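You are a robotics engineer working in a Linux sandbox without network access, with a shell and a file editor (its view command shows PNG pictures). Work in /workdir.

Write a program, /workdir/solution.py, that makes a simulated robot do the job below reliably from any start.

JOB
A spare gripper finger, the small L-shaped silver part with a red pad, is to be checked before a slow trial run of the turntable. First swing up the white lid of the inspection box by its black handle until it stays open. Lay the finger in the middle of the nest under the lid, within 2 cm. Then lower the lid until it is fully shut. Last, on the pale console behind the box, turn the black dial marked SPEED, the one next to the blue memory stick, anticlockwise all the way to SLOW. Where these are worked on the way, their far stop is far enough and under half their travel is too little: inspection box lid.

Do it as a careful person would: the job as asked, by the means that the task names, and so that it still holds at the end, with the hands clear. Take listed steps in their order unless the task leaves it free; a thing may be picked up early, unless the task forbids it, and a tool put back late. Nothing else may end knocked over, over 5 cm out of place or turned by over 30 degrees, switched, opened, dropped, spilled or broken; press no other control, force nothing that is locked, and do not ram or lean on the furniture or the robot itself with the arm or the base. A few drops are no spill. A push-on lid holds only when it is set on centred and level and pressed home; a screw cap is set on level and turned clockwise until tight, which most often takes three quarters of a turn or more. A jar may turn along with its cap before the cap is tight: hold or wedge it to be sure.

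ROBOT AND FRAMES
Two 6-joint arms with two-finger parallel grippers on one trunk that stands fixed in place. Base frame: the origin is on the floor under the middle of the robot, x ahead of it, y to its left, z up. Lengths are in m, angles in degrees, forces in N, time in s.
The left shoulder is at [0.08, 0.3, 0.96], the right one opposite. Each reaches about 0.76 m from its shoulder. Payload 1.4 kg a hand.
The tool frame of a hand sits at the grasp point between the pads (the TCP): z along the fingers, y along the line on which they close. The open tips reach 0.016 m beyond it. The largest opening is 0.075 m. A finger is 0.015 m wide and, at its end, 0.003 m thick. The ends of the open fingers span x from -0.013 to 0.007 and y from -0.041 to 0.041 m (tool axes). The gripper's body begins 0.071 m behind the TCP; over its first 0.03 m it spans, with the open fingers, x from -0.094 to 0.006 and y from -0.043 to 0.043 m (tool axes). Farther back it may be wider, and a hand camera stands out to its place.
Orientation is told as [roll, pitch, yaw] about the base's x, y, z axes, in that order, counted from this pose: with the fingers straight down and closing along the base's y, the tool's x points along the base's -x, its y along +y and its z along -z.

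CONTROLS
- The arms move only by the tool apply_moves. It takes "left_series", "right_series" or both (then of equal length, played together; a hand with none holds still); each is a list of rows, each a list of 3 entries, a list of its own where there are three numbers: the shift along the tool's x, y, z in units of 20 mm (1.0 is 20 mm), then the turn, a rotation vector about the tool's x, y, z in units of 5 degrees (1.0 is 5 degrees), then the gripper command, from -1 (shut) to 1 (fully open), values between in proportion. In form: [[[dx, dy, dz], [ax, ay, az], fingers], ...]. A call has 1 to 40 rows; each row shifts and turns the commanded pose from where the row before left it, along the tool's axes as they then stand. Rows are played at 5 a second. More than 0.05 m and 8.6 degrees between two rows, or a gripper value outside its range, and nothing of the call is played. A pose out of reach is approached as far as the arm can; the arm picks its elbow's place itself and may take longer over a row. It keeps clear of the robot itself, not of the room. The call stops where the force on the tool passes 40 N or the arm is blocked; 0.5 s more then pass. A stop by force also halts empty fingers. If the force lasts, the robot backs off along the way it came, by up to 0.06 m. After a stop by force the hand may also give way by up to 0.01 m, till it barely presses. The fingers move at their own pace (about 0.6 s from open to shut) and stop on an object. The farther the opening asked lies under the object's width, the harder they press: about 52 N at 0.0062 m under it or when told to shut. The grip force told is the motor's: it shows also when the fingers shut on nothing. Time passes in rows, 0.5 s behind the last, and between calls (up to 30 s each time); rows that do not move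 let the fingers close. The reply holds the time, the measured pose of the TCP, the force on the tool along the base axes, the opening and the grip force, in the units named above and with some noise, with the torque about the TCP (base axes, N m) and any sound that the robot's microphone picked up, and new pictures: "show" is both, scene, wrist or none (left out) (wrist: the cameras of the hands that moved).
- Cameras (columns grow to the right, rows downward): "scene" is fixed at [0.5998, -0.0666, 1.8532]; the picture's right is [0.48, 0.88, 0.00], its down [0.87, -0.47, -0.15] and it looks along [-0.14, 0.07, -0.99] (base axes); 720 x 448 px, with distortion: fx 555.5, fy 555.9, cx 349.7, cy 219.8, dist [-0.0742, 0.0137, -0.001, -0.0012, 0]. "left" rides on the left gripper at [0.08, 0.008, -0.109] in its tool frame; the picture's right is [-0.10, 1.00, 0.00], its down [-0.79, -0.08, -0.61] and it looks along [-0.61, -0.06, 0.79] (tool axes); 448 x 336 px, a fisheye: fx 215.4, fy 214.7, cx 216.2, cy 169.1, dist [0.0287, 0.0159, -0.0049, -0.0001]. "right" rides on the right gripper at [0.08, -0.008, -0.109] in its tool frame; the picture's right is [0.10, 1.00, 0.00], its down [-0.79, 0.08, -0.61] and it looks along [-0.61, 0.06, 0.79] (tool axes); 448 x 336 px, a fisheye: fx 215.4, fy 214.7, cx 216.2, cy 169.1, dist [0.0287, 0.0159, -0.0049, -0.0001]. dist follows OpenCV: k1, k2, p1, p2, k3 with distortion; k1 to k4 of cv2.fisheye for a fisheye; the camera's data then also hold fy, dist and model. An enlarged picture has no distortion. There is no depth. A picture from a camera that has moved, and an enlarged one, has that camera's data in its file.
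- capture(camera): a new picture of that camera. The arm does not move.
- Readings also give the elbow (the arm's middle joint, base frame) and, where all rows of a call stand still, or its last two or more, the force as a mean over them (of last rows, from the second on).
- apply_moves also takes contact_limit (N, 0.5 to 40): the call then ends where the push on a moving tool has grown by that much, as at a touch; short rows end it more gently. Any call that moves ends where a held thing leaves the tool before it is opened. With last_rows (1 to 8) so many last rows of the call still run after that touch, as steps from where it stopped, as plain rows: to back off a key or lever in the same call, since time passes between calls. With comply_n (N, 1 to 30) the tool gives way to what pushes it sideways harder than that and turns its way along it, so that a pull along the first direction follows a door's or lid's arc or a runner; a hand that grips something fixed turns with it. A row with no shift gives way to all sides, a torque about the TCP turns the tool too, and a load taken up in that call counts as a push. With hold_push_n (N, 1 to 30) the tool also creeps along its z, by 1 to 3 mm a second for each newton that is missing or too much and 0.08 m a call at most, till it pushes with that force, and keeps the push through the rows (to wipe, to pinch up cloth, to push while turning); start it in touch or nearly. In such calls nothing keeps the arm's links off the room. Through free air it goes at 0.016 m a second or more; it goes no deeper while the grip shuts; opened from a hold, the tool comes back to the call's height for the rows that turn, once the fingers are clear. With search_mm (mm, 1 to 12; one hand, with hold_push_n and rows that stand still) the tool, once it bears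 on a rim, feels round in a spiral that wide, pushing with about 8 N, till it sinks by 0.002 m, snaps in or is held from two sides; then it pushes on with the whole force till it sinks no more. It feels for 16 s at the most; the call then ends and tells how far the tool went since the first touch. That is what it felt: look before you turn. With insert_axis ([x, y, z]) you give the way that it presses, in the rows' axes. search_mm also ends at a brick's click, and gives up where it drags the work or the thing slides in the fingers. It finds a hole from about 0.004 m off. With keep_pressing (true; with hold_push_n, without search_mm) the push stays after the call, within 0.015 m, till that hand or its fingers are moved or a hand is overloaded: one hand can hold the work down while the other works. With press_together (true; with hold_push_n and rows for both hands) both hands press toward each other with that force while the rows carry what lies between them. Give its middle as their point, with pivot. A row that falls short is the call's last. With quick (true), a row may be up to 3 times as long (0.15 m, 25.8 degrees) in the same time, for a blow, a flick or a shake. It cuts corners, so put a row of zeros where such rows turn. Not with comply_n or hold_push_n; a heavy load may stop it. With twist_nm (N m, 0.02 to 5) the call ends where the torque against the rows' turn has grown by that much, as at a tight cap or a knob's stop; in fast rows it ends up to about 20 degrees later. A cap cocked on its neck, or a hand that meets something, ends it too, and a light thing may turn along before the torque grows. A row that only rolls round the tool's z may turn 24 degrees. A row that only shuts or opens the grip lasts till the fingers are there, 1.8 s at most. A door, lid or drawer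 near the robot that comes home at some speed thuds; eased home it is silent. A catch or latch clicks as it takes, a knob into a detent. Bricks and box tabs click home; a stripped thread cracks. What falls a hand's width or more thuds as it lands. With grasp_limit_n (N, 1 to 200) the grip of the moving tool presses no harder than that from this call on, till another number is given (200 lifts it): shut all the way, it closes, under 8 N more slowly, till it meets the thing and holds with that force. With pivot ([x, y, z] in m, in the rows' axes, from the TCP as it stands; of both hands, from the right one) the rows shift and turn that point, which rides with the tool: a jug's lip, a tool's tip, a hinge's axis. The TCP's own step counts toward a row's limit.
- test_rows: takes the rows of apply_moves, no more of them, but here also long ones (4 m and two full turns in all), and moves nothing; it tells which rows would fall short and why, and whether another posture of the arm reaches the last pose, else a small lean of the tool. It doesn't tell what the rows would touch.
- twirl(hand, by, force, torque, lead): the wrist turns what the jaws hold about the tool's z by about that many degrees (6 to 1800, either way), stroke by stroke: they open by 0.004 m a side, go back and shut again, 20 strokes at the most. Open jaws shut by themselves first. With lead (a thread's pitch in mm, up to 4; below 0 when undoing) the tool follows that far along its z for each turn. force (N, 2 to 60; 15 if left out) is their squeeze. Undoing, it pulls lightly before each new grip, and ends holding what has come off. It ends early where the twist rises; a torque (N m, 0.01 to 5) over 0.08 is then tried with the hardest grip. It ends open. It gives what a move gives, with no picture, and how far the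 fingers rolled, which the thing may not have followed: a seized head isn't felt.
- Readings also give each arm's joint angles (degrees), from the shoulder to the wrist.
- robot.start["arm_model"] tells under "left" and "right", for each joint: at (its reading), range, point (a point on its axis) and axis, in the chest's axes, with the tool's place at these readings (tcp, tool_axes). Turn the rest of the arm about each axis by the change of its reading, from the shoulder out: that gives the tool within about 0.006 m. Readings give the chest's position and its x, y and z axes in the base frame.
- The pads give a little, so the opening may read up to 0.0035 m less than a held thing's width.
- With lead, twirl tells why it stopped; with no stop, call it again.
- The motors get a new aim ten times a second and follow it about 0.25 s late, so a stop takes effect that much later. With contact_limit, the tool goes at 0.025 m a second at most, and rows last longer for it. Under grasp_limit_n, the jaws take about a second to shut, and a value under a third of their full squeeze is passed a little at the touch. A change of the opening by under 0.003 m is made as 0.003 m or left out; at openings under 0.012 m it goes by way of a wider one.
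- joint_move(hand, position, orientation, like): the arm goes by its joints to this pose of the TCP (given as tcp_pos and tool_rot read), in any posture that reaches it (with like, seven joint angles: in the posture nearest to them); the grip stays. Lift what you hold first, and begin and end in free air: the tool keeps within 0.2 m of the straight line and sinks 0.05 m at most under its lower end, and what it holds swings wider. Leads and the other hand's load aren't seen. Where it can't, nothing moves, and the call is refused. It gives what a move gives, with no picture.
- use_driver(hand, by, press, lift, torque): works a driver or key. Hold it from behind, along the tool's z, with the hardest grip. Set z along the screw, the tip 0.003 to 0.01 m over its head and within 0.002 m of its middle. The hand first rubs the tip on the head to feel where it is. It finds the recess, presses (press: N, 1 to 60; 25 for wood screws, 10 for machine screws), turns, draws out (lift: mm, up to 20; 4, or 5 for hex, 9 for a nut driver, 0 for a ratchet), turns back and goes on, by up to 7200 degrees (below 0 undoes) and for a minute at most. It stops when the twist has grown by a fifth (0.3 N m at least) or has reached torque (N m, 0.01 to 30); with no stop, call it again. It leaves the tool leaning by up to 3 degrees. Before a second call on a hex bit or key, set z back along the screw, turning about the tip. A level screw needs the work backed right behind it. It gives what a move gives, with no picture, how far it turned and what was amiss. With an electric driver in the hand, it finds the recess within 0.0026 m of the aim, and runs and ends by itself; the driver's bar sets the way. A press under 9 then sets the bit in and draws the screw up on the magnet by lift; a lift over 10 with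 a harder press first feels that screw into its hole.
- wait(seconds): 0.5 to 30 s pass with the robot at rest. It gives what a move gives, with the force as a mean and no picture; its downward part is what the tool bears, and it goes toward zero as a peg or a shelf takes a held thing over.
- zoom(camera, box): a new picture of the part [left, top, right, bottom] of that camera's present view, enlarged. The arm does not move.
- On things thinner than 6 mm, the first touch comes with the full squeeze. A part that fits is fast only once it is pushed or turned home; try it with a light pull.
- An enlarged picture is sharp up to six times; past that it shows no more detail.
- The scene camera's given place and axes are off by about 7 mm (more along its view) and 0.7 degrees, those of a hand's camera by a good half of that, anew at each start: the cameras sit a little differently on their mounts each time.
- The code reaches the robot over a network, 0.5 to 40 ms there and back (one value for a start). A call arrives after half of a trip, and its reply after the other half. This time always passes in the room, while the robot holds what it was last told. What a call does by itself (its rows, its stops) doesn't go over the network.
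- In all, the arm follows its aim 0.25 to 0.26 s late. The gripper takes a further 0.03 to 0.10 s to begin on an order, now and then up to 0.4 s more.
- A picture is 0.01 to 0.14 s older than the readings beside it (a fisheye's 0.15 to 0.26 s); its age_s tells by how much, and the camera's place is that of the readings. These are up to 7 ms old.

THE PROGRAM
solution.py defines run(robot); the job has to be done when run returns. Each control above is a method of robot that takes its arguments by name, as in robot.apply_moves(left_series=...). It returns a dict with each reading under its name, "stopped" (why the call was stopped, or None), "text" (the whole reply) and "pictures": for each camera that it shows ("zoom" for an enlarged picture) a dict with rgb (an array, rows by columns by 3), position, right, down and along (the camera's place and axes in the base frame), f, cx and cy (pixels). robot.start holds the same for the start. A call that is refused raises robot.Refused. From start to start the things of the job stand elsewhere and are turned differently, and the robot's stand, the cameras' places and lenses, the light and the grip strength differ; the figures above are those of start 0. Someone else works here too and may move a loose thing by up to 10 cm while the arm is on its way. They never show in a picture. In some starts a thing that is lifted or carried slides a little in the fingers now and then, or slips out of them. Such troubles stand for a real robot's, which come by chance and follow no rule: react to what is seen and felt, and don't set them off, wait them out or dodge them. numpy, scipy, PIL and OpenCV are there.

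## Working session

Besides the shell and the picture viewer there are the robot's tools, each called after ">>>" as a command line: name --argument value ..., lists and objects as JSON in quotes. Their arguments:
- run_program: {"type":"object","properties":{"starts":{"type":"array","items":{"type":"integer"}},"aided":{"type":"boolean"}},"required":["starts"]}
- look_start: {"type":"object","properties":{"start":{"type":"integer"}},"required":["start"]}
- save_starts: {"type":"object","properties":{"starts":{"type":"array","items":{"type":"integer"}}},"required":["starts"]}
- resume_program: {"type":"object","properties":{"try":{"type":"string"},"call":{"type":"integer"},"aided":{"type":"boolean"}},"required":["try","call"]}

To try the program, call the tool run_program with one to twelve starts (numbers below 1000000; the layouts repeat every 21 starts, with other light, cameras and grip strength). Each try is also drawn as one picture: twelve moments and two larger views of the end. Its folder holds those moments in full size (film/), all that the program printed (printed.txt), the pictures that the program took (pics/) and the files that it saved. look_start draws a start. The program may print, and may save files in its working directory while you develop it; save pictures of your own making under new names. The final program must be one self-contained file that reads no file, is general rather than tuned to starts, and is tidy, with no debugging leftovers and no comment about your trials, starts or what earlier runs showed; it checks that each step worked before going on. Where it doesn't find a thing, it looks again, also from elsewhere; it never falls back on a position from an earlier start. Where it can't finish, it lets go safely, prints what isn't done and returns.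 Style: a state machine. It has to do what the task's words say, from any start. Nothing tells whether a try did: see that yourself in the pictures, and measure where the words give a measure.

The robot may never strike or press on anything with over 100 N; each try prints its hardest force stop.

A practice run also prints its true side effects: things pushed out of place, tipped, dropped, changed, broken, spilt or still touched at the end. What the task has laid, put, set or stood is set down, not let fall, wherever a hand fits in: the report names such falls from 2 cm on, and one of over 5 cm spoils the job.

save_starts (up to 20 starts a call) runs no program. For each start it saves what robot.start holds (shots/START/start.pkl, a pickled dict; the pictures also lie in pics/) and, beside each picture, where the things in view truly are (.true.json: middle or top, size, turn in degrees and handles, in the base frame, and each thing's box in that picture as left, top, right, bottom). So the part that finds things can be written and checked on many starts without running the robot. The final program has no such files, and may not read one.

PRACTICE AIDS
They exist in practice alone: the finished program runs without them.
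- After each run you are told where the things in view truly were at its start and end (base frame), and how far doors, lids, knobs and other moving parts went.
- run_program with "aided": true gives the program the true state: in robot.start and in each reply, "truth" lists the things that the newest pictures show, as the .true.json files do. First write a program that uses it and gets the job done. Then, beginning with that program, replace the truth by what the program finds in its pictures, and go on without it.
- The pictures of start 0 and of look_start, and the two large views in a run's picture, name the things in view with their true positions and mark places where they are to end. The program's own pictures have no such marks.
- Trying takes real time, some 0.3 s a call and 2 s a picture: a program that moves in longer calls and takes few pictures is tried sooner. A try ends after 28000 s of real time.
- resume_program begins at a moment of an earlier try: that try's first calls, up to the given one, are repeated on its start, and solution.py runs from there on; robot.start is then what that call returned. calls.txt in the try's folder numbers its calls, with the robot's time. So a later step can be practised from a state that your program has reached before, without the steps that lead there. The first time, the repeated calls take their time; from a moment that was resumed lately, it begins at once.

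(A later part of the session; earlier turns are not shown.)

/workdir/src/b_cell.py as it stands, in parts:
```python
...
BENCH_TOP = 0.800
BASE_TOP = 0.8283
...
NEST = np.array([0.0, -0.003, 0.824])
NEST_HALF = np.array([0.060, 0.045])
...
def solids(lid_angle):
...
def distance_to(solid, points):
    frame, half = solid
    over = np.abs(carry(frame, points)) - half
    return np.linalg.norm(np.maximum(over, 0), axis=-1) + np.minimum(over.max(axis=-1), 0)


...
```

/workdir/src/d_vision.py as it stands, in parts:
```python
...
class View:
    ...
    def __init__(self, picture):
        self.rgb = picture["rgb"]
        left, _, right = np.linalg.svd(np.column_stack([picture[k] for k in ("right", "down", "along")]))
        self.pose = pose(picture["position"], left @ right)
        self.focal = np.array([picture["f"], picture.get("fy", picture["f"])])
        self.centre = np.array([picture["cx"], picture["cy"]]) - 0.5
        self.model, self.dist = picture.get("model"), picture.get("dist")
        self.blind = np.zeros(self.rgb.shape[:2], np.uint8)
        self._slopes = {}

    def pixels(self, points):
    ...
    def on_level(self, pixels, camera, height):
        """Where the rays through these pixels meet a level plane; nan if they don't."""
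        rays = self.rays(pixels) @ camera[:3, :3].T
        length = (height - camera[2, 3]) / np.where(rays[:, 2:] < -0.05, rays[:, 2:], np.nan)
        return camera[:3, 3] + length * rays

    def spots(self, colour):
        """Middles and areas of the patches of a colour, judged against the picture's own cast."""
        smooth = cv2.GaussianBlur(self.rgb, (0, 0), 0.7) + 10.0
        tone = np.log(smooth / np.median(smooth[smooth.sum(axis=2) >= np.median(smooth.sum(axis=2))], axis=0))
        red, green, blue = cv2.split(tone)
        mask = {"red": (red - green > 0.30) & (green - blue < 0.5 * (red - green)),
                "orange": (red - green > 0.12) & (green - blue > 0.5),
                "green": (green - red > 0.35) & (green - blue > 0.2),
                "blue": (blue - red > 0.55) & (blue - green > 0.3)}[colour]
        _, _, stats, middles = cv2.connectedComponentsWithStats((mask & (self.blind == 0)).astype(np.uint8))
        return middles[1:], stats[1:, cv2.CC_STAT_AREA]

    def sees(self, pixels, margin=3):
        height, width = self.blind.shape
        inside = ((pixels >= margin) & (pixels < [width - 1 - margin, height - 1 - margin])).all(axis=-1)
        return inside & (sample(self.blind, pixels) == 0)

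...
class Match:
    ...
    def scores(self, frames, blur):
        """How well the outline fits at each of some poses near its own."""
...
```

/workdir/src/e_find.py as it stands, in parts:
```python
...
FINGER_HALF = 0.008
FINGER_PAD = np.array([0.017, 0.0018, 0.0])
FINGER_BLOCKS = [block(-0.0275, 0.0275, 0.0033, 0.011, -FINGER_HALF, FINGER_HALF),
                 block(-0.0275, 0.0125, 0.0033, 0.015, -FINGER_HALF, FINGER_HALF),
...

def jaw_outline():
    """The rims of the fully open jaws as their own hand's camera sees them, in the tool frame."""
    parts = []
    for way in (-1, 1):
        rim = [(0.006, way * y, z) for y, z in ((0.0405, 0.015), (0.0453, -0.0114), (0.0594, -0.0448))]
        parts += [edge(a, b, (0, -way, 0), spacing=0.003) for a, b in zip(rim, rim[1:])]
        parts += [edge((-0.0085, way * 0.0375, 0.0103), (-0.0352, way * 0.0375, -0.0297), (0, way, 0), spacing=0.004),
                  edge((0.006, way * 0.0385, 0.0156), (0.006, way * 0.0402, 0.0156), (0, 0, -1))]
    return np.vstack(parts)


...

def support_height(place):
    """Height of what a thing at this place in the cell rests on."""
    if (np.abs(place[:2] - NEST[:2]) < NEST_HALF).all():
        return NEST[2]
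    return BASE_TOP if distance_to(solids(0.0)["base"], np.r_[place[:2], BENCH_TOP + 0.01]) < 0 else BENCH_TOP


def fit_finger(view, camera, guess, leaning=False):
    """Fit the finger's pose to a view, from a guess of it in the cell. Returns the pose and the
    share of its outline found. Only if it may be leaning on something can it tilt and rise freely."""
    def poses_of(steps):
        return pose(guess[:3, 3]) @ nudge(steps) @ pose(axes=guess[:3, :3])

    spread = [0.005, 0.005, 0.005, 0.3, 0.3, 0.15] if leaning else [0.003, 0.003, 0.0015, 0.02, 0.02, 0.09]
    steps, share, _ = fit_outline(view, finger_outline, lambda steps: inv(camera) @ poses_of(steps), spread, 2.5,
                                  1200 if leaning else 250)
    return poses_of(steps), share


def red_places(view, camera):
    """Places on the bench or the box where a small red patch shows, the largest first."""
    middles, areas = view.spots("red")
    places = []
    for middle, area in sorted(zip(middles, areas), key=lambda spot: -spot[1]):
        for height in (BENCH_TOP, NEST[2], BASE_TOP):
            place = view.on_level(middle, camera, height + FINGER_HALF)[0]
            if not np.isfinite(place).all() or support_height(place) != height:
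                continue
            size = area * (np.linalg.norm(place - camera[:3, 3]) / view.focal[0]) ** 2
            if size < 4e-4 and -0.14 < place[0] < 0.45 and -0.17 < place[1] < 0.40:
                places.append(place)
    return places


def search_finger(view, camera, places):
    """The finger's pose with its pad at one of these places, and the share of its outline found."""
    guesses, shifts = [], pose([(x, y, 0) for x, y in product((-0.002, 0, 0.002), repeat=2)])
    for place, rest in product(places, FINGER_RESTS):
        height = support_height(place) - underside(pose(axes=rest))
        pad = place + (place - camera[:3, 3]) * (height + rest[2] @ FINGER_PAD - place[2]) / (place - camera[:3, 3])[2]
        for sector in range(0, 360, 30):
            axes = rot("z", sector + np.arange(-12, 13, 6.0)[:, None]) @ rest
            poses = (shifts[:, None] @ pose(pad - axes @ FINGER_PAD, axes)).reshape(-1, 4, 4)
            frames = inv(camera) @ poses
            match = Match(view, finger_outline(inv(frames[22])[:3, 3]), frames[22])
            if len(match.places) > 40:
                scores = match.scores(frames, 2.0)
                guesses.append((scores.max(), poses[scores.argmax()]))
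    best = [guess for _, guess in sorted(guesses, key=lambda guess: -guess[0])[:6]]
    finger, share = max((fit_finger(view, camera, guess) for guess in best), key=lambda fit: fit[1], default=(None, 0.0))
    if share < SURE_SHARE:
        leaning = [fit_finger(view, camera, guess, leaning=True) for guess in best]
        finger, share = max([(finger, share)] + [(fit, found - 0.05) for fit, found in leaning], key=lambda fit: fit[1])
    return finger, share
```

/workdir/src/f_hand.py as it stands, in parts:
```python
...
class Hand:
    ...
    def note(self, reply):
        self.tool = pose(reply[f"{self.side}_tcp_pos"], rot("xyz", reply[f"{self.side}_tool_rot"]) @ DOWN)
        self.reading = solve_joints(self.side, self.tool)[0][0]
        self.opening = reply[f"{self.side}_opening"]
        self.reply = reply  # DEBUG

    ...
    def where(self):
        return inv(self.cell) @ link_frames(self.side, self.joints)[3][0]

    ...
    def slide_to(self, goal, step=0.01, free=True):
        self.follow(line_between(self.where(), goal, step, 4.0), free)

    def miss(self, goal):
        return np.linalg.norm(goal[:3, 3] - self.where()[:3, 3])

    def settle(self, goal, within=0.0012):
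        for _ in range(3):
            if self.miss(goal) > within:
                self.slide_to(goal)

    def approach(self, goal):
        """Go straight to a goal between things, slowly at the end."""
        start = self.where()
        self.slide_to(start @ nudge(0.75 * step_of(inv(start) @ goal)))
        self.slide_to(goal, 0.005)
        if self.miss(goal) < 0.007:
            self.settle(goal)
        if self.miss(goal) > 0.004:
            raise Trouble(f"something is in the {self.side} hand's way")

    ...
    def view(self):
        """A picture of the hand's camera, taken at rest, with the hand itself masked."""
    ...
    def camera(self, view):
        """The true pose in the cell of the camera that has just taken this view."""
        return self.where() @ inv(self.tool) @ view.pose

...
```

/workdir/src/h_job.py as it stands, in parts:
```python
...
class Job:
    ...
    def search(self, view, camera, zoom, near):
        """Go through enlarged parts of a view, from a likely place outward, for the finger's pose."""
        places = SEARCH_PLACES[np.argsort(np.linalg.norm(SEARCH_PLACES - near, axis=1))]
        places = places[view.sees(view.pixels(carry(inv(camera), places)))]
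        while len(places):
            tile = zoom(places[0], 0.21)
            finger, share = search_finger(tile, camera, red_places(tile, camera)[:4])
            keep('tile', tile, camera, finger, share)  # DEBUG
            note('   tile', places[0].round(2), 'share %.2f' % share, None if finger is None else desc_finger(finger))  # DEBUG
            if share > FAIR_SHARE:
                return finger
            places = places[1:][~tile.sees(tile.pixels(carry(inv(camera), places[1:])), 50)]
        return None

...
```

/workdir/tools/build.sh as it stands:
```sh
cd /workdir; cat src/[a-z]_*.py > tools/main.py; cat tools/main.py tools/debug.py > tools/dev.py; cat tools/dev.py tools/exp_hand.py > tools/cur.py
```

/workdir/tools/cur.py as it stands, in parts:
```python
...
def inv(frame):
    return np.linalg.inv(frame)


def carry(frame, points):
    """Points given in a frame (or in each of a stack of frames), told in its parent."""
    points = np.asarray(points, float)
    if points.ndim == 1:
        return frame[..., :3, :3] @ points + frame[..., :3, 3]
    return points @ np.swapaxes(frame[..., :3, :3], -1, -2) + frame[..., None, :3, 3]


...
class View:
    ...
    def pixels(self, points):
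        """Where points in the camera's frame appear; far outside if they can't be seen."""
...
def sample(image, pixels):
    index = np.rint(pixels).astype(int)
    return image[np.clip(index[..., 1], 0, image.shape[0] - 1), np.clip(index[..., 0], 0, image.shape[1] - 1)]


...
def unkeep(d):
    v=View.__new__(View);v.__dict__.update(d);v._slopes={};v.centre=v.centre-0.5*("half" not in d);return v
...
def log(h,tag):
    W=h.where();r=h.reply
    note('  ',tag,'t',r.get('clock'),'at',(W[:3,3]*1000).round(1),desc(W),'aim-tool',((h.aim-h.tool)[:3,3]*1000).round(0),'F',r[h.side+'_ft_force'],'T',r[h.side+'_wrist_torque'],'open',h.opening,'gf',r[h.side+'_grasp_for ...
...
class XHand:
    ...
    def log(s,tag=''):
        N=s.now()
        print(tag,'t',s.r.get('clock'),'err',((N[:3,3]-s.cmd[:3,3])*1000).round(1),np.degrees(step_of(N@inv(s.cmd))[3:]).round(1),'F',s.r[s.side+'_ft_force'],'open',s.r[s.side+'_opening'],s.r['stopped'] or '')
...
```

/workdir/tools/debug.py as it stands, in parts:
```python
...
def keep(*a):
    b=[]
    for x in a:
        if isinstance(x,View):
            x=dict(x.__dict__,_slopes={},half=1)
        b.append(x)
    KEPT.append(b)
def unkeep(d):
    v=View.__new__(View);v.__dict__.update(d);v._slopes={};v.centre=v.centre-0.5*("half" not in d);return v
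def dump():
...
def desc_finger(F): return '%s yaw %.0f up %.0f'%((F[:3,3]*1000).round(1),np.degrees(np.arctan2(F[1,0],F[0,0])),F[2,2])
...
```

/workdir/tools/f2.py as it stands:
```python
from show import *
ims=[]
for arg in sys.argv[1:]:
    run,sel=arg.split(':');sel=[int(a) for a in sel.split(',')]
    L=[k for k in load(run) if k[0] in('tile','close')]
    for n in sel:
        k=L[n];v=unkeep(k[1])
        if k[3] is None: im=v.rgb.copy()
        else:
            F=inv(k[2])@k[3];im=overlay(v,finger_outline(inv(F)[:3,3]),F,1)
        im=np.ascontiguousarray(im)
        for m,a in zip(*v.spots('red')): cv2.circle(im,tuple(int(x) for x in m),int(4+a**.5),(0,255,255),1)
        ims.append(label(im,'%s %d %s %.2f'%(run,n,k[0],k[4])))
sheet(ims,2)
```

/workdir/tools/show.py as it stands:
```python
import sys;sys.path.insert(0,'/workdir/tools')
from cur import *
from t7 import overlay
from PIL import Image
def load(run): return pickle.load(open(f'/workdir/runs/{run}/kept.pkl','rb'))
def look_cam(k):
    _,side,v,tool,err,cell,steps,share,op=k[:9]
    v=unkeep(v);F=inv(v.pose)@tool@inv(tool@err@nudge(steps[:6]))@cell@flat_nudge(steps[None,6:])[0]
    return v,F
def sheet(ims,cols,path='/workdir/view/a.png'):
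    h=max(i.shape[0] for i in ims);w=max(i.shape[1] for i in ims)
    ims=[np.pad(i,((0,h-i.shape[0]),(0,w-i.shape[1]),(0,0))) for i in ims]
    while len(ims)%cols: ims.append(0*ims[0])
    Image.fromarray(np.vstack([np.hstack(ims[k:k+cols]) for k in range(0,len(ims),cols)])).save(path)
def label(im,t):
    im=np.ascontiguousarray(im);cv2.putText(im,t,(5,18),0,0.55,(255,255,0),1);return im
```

```bash
cd /workdir/tools; cat > f3.py <<'E'
from show import *
import glob,os
np.set_printoptions(suppress=True,linewidth=200,precision=2)
CORE=np.array([(x,0.009,0) for x in np.linspace(-0.015,0.02,8)]+[(-0.021,0,0),(-0.022,-0.011,0)])
runs=sorted(os.path.basename(os.path.dirname(p)) for p in glob.glob('/workdir/runs/01[5-9]*/kept.pkl'))
for run in runs:
  for k in load(run):
    if k[0] in('tile','close') and k[3] is not None:
        v=unkeep(k[1]);smooth=cv2.GaussianBlur(v.rgb,(0,0),0.7)+10.0
        tone=np.log(smooth/np.median(smooth[smooth.sum(axis=2)>=np.median(smooth.sum(axis=2))],axis=0))
        t=sample(tone,v.pixels(carry(inv(k[2])@k[3],CORE)))
        print(run,k[0],'%.2f'%k[4],(k[3][:3,3]*1000).round(),np.sort(t[:,0]-t[:,2])[[0,5,-1]],np.sort(t[:,1])[[0,5,-1]])
E
export OMP_NUM_THREADS=1 OPENBLAS_NUM_THREADS=1; timeout 500 python f3.py
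```

```text
015_start200 tile 0.41 [ 48. 197. 808.] [-0.01 -0.    0.  ] [-0.09 -0.06 -0.05]
015_start200 close 0.42 [ 47. 197. 809.] [-0.    0.    0.02] [-0.24 -0.13 -0.08]
015_start200 close 0.39 [ 47. 197. 808.] [-0.01  0.    0.15] [-1.21 -0.04 -0.01]
015_start200 tile 0.43 [  3.   3. 832.] [-0.03 -0.02 -0.  ] [-0.11 -0.08 -0.07]
015_start212 tile 0.50 [ 81. 216. 808.] [-0.01 -0.    0.  ] [-0.07 -0.03 -0.02]
015_start212 close 0.37 [ 81. 216. 808.] [0.   0.05 0.53] [-1.54 -0.86 -0.03]
015_start212 close 0.45 [ 80. 217. 809.] [-0.01  0.01  0.2 ] [-1.3  -0.06 -0.04]
015_start212 tile 0.47 [  6.  -0. 832.] [-0.03 -0.01 -0.01] [-0.09 -0.06 -0.04]
015_start217 tile 0.44 [ -0. 190. 808.] [-0.01 -0.01  0.  ] [-0.16 -0.15 -0.13]
015_start217 close 0.47 [ -1. 189. 808.] [-0.01 -0.    0.17] [-1.24 -0.08 -0.06]
015_start217 close 0.40 [ -1. 189. 808.] [-0.    0.01  0.22] [-1.23 -0.03 -0.02]
015_start217 tile 0.42 [  4.  -7. 832.] [-0.02 -0.01 -0.01] [-0.04 -0.03 -0.02]
016_start206 tile 0.48 [123. 145. 808.] [-0.02 -0.01  0.01] [-0.05 -0.02  0.01]
016_start206 close 0.42 [121. 146. 810.] [-0.02 -0.01  0.14] [-2.93 -0.05 -0.04]
016_start206 tile 0.45 [  1.  -0. 832.] [-0.02 -0.    0.01] [-0.06 -0.04 -0.01]
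016_start210 tile 0.52 [108. 251. 808.] [-0.02 -0.    0.  ] [-0.02  0.    0.02]
016_start210 close 0.43 [108. 250. 809.] [-0.01  0.01  0.15] [-1.24 -0.07 -0.05]
016_start210 tile 0.45 [  2.  -2. 832.] [-0.03 -0.02 -0.01] [-0.07 -0.06 -0.05]
016_start213 tile 0.38 [  1. 162. 808.] [-0.01 -0.    0.  ] [-0.06 -0.04 -0.03]
016_start213 close 0.36 [  0. 162. 809.] [-0.01  0.01  0.21] [-1.29 -0.04 -0.02]
016_start213 tile 0.39 [  5.   3. 832.] [-0.02 -0.01 -0.  ] [-0.07 -0.04 -0.03]
016_start215 tile 0.44 [125. 197. 808.] [-0.02 -0.    0.02] [-0.06 -0.05 -0.03]
016_start215 close 0.39 [125. 198. 810.] [-0.    0.    0.18] [-1.24 -0.04 -0.03]
016_start215 tile 0.46 [  1.  -1. 832.] [-0.03 -0.01 -0.01] [-0.13 -0.11 -0.1 ]
016_start224 tile 0.50 [145. 176. 808.] [-0.01 -0.01  0.  ] [-0.04 -0.    0.  ]
016_start224 close 0.44 [144. 177. 809.] [0.   0.01 0.2 ] [-1.37 -0.04 -0.03]
016_start224 tile 0.47 [ -5.  -8. 831.] [-0.02 -0.01 -0.  ] [-0.07 -0.05 -0.04]
016_start226 tile 0.47 [  2. 155. 808.] [-0.   -0.    0.01] [-0.11 -0.1  -0.09]
016_start226 close 0.42 [  2. 155. 808.] [-0.01  0.    0.24] [-1.22 -0.04 -0.04]
016_start226 tile 0.44 [  1.  -4. 832.] [-0.02 -0.01 -0.  ] [-0.09 -0.07 -0.06]
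017_start224 tile 0.50 [145. 176. 808.] [-0.01 -0.01  0.  ] [-0.04 -0.01  0.  ]
017_start224 close 0.06 [146. 180. 809.] [-0.    0.01  0.01] [-0.06 -0.03  0.01]
017_start224 tile 0.56 [235. 171. 808.] [-0.01 -0.    0.  ] [-0.54 -0.03 -0.02]
017_start224 tile 0.48 [235. 171. 808.] [-0.01  0.    0.  ] [-0.7  -0.08 -0.07]
017_start224 tile 0.50 [235. 171. 808.] [-0.01 -0.    0.  ] [-0.72 -0.08 -0.06]
017_start224 tile 0.50 [235. 171. 808.] [-0.01 -0.    0.  ] [-0.71 -0.08 -0.07]
018_start218 tile 0.48 [154. 228. 808.] [0.   0.   0.01] [-0.03 -0.03 -0.02]
018_start218 close 0.40 [155. 229. 808.] [0.01 0.01 0.15] [-1.44 -0.4  -0.32]
018_start218 tile 0.49 [152. 229. 808.] [-0.01  0.    0.01] [-0.06 -0.05 -0.05]
018_start218 close 0.45 [152. 229. 808.] [0.02 0.02 0.15] [-1.47 -0.43 -0.3 ]
018_start218 tile 0.50 [123. 230. 808.] [-0.01  0.    0.01] [-0.06 -0.05 -0.04]
019_start224 tile 0.34 [ 32.  81. 844.] [0.32 0.95 1.66] [-2.6  -0.17  0.18]
019_start224 close 0.08 [ 31.  87. 841.] [-0.11  0.68  1.95] [-1.71 -0.42  0.65]
019_start224 tile 0.58 [145. 176. 808.] [-0.02 -0.01 -0.01] [0.04 0.06 0.07]
019_start224 close 0.46 [143. 178. 810.] [0.01 0.01 0.22] [-1.31 -0.03 -0.02]
019_start224 tile 0.49 [ -1.  -7. 832.] [-0.02 -0.02 -0.01] [-0.05 -0.04 -0.03]
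019_start301 tile 0.72 [ 64.  94. 835.] [0.04 0.81 1.75] [-2.71 -1.14  0.27]
019_start301 close 0.12 [ 67.  95. 834.] [-0.11  0.12  1.62] [-2.47 -1.61 -0.06]
019_start301 tile 0.61 [ 26.  94. 835.] [0.44 1.65 1.88] [-2.4  -2.16  0.28]
019_start301 close 0.62 [ 26.  94. 834.] [0.34 1.63 1.86] [-2.56 -2.03  0.19]
019_start301 tile 0.60 [ 12.  87. 856.] [0.38 1.65 1.88] [-2.41 -2.06  0.32]
019_start301 close 0.43 [ 11.  92. 854.] [-0.11  1.05  1.7 ] [-2.33 -0.93  0.17]
019_start301 tile 0.56 [ 13.  94. 856.] [0.45 1.7  1.88] [-2.35 -2.11  0.32]
019_start301 close 0.49 [ 13.  93. 855.] [-0.01  0.58  1.8 ] [-2.38 -1.15  0.06]
019_start301 tile 0.61 [ 29.  94. 834.] [0.39 1.55 1.82] [-2.35 -1.87  0.32]
019_start301 close 0.12 [ 21.  92. 833.] [0.3 1.5 1.8] [-2.53 -0.6   0.16]
019_start302 tile 0.49 [155. 229. 808.] [-0.01  0.    0.01] [-0.22 -0.02 -0.02]
019_start302 close 0.35 [155. 229. 809.] [0.01 0.02 0.21] [-1.28 -0.07 -0.05]
019_start302 tile 0.50 [  2.  -3. 832.] [-0.02 -0.01 -0.  ] [-0.07 -0.06 -0.04]
019_start303 tile 0.54 [136. 197. 808.] [-0.01  0.    0.01] [-0.04 -0.03 -0.02]
019_start303 close 0.45 [137. 196. 809.] [-0.    0.01  0.21] [-1.47 -0.05 -0.03]
019_start303 tile 0.57 [ 34.  85. 835.] [0.63 0.91 1.38] [-2.57 -2.33  0.48]
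019_start303 close 0.17 [ 33.  91. 835.] [0.58 1.02 1.44] [-2.7   0.23  0.33]
019_start303 tile 0.54 [  1.  -4. 832.] [-0.03 -0.01 -0.  ] [-0.19 -0.15 -0.13]
```

```bash
cd /workdir; python - <<'E'
p='src/d_vision.py';s=open(p).read()
old=s[s.index("    def spots(self, colour):"):s.index("    def sees(self")]
new='''    def mask(self, colour):
        """Where the picture has a colour, judged against its own cast."""
        if not self._masks:
            smooth = cv2.GaussianBlur(self.rgb, (0, 0), 0.7) + 10.0
            bright = smooth[smooth.sum(axis=2) >= np.median(smooth.sum(axis=2))]
            red, green, blue = cv2.split(np.log(smooth / np.median(bright, axis=0)))
            self._masks = {"red": (red - green > 0.30) & (green - blue < 0.5 * (red - green)),
                           "orange": (red - green > 0.12) & (green - blue > 0.5),
                           "green": (green - red > 0.35) & (green - blue > 0.2),
                           "blue": (blue - red > 0.55) & (blue - green > 0.3),
                           "grey": np.abs(red - blue) < 0.25}
        return self._masks[colour]

    def spots(self, colour):
        """Middles and areas of the patches of a colour."""
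        _, _, stats, middles = cv2.connectedComponentsWithStats((self.mask(colour) & (self.blind == 0)).astype(np.uint8))
        return middles[1:], stats[1:, cv2.CC_STAT_AREA]

'''
s=s.replace(old,new).replace("        self._slopes = {}\n","        self._slopes, self._masks = {}, {}\n");open(p,'w').write(s)

p='src/e_find.py';s=open(p).read()
s=s.replace('''FINGER_BLOCKS = [''','''FINGER_CORE = np.array([(x, 0.009, 0.0) for x in np.linspace(-0.015, 0.02, 8)] + [(-0.021, 0, 0), (-0.022, -0.011, 0)])
FINGER_BLOCKS = [''')
s=s.replace('''def jaw_outline():''','''def silvery(view, frames):
    """How far the finger's body shows grey at these poses in the camera's frame (0 to 1)."""
    return np.minimum(sample(view.mask("grey"), view.pixels(carry(frames, FINGER_CORE))).mean(axis=-1) / 0.8, 1) ** 2


def jaw_outline():''')
old=s[s.index("def support_height"):s.index("def fit_finger")]
new='''def support_height(place):
    """Height of what a thing at this place in the cell rests on."""
    if (np.abs(place[:2] - NEST[:2]) < NEST_HALF).all():
        return NEST[2]
    if (np.abs(place[:2] - DISPLAY[:2]) < DISPLAY_HALF).all():
        return DISPLAY[2]
    return BASE_TOP if distance_to(solids(0.0)["base"], np.r_[place[:2], BENCH_TOP + 0.01]) < 0 else BENCH_TOP


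'''
s=s.replace(old,new)
s=s.replace("    return poses_of(steps), share\n","    return poses_of(steps), share * silvery(view, inv(camera) @ poses_of(steps))\n")
old=s[s.index("def red_places"):s.index("def search_finger")]
new='''def pad_places(view, camera):
    """Where the finger's pad may be: at the largest of the small red patches on the bench or the
    box, and anywhere over the box's display, which is red too, if something grey covers that."""
    middles, areas = view.spots("red")
    places = []
    for middle, area in sorted(zip(middles, areas), key=lambda spot: -spot[1]):
        if (np.abs(view.on_level(middle, camera, DISPLAY[2])[0] - DISPLAY)[:2] < DISPLAY_HALF).all():
            continue
        for height in (BENCH_TOP, NEST[2], BASE_TOP):
            place = view.on_level(middle, camera, height + FINGER_HALF)[0]
            if not np.isfinite(place).all() or abs(support_height(place) - height) > 0.003:
                continue
            size = area * (np.linalg.norm(place - camera[:3, 3]) / view.focal[0]) ** 2
            if size < 4e-4 and -0.14 < place[0] < 0.45 and -0.17 < place[1] < 0.40:
                places.append(place)
    display = DISPLAY + [(x, y, 0.0) for x in np.linspace(-0.035, 0.035, 11) for y in (-0.007, 0.0, 0.007)]
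    pixels = view.pixels(carry(inv(camera), display))
    covered = (view.sees(pixels) & sample(view.mask("grey"), pixels)).mean() > 0.15
    return places[:4] + (list(display + [0, 0, FINGER_HALF]) if covered else [])


'''
s=s.replace(old,new)
s=s.replace("scores = match.scores(frames, 2.0)\n","scores = match.scores(frames, 2.0) * silvery(view, frames)\n")
open(p,'w').write(s)

p='src/b_cell.py';s=open(p).read()
s=s.replace("PINS = ","DISPLAY = np.array([0.034, 0.090, 0.8305])\nDISPLAY_HALF = np.array([0.042, 0.015])\nPINS = ")
open(p,'w').write(s)
p='src/h_job.py';s=open(p).read()
s=s.replace("red_places(tile, camera)[:4]","pad_places(tile, camera)")
open(p,'w').write(s)
p='src/f_hand.py';s=open(p).read()
s=s.replace('''                self.slide_to(goal)

''','''                self.slide_to(goal)
                note('      settle', ((self.where() - goal)[:3, 3] * 1000).round(1), self.reply[self.side + '_ft_force'])  # DEBUG

''').replace('''        if self.miss(goal) < 0.007:
''','''        note('      approach', ((self.where() - goal)[:3, 3] * 1000).round(1), self.reply[self.side + '_ft_force'])  # DEBUG
        if self.miss(goal) < 0.007:
''')
open(p,'w').write(s)
p='tools/debug.py';s=open(p).read()
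s=s.replace("_slopes={},half=1","_slopes={},_masks={},half=1").replace("v._slopes={};","v._slopes={};v._masks={};")
open(p,'w').write(s)
E
sh tools/build.sh; cd tools; cat > f4.py <<'E'
from show import *
import glob,os,time
np.set_printoptions(suppress=True,linewidth=200,precision=2)
runs=sorted(os.path.basename(os.path.dirname(p)) for p in glob.glob('/workdir/runs/%s*/kept.pkl'%sys.argv[1]))
for run in runs:
  for k in load(run):
    if k[0]=='tile':
        v=unkeep(k[1]);t=time.time();P=pad_places(v,k[2]);f,sh=search_finger(v,k[2],P)
        print(run,len(P),'%.2f -> %.2f'%(k[4],sh),None if f is None else desc_finger(f),'%.1fs'%(time.time()-t),flush=True)
E
export OMP_NUM_THREADS=1 OPENBLAS_NUM_THREADS=1; timeout 500 python f4.py 019
```

```text
019_start224 0 0.34 -> 0.00 None 0.3s
019_start224 34 0.58 -> 0.58 [144.6 175.6 808.2] yaw 0 up 1 21.0s
019_start224 34 0.49 -> 0.49 [ -0.6  -7.  831.8] yaw -82 up 1 21.6s
019_start301 1 0.72 -> 0.52 [ -0.2 189.6 808.1] yaw 0 up 1 2.5s
019_start301 1 0.61 -> 0.44 [ -1.4 189.7 808.1] yaw -0 up 1 2.6s
019_start301 1 0.60 -> 0.53 [ -0.2 189.6 808.2] yaw 0 up 1 2.8s
019_start301 1 0.56 -> 0.52 [ -0.2 189.6 808.1] yaw 0 up 1 2.4s
019_start301 1 0.61 -> 0.51 [ -0.2 189.6 808.1] yaw 0 up 1 2.5s
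019_start302 1 0.49 -> 0.49 [155.1 229.4 808.1] yaw 0 up 1 2.7s
019_start302 1 0.50 -> 0.50 [  1.8  -3.3 831.9] yaw -82 up 1 2.6s
019_start303 1 0.54 -> 0.54 [136.3 196.6 808.1] yaw 0 up 1 2.8s
019_start303 1 0.57 -> 0.49 [  0.9  -4.  831.9] yaw -69 up 1 2.9s
019_start303 1 0.54 -> 0.54 [  0.9  -3.7 831.8] yaw -70 up 1 2.8s
```

```bash
cd /workdir/tools; export OMP_NUM_THREADS=1 OPENBLAS_NUM_THREADS=1; timeout 200 python f2.py 019_start224:0,2,4,3
```

```text
(no output)
```

View /workdir/view/a.png

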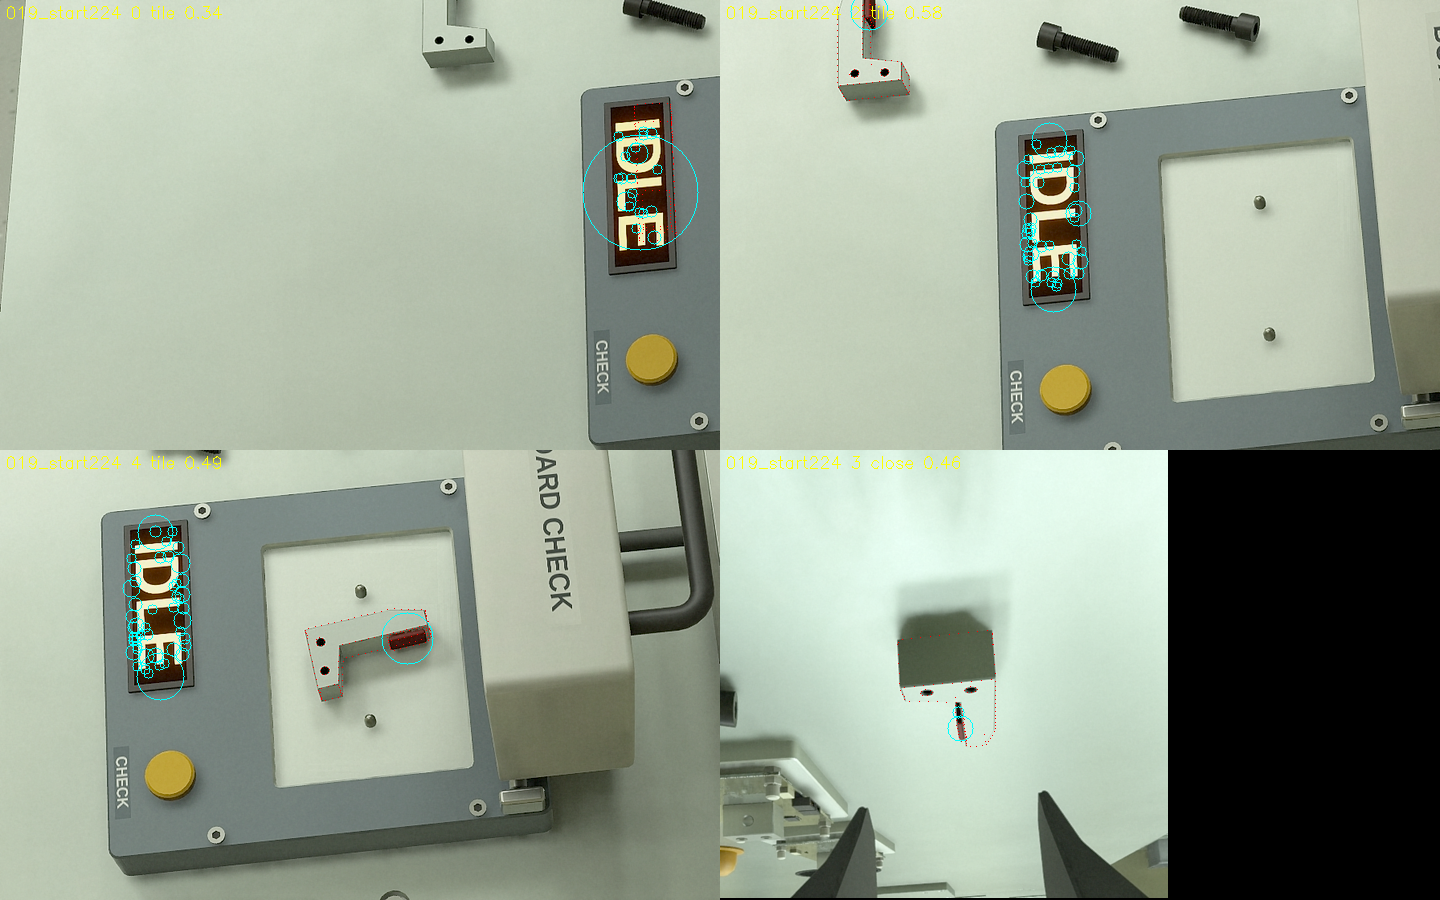

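```bash
cd /workdir; python - <<'E'
p='src/e_find.py';s=open(p).read()
s=s.replace('''    pixels = view.pixels(carry(inv(camera), display))
    covered = (view.sees(pixels) & sample(view.mask("grey"), pixels)).mean() > 0.15
''','''    patches = display[:, None] + [(x, y, 0.0) for x, y in product((-0.003, 0.0, 0.003), repeat=2)]
    pixels = view.pixels(carry(inv(camera), patches))
    covered = (view.sees(pixels) & sample(view.mask("grey"), pixels)).all(axis=1).any()
''')
open(p,'w').write(s)
E
sh tools/build.sh; cd tools; export OMP_NUM_THREADS=1 OPENBLAS_NUM_THREADS=1; timeout 500 python f4.py 019_start224;  timeout 500 python f4.py 016; cd ..; cp tools/dev.py solution.py
```

```text
019_start224 0 0.34 -> 0.00 None 0.3s
019_start224 1 0.58 -> 0.58 [144.6 175.6 808.2] yaw 0 up 1 3.4s
019_start224 1 0.49 -> 0.49 [ -0.6  -7.  831.8] yaw -82 up 1 3.9s
016_start206 1 0.48 -> 0.49 [122.4 145.5 808. ] yaw 0 up 1 3.8s
016_start206 1 0.45 -> 0.45 [  1.3   0.  831.8] yaw -82 up 1 4.0s
016_start210 1 0.52 -> 0.52 [108.1 251.1 808.1] yaw 0 up 1 3.6s
016_start210 1 0.45 -> 0.45 [  2.1  -1.9 831.8] yaw -71 up 1 3.5s
016_start213 1 0.38 -> 0.39 [  0.9 162.  808.1] yaw 0 up 1 3.4s
016_start213 1 0.39 -> 0.41 [  5.4   3.4 831.7] yaw -71 up 1 3.2s
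016_start215 1 0.44 -> 0.45 [125.1 196.8 807.8] yaw 0 up 1 2.4s
016_start215 1 0.46 -> 0.48 [  1.   -1.3 831.8] yaw -71 up 1 3.0s
016_start224 1 0.50 -> 0.51 [144.5 175.6 808.2] yaw 0 up 1 2.8s
016_start224 1 0.47 -> 0.49 [ -5.1  -8.1 831.4] yaw -78 up 1 3.1s
016_start226 1 0.47 -> 0.49 [  1.9 154.6 808.1] yaw 0 up 1 2.8s
016_start226 1 0.44 -> 0.44 [  1.4  -4.2 831.6] yaw -57 up 1 2.8s
```

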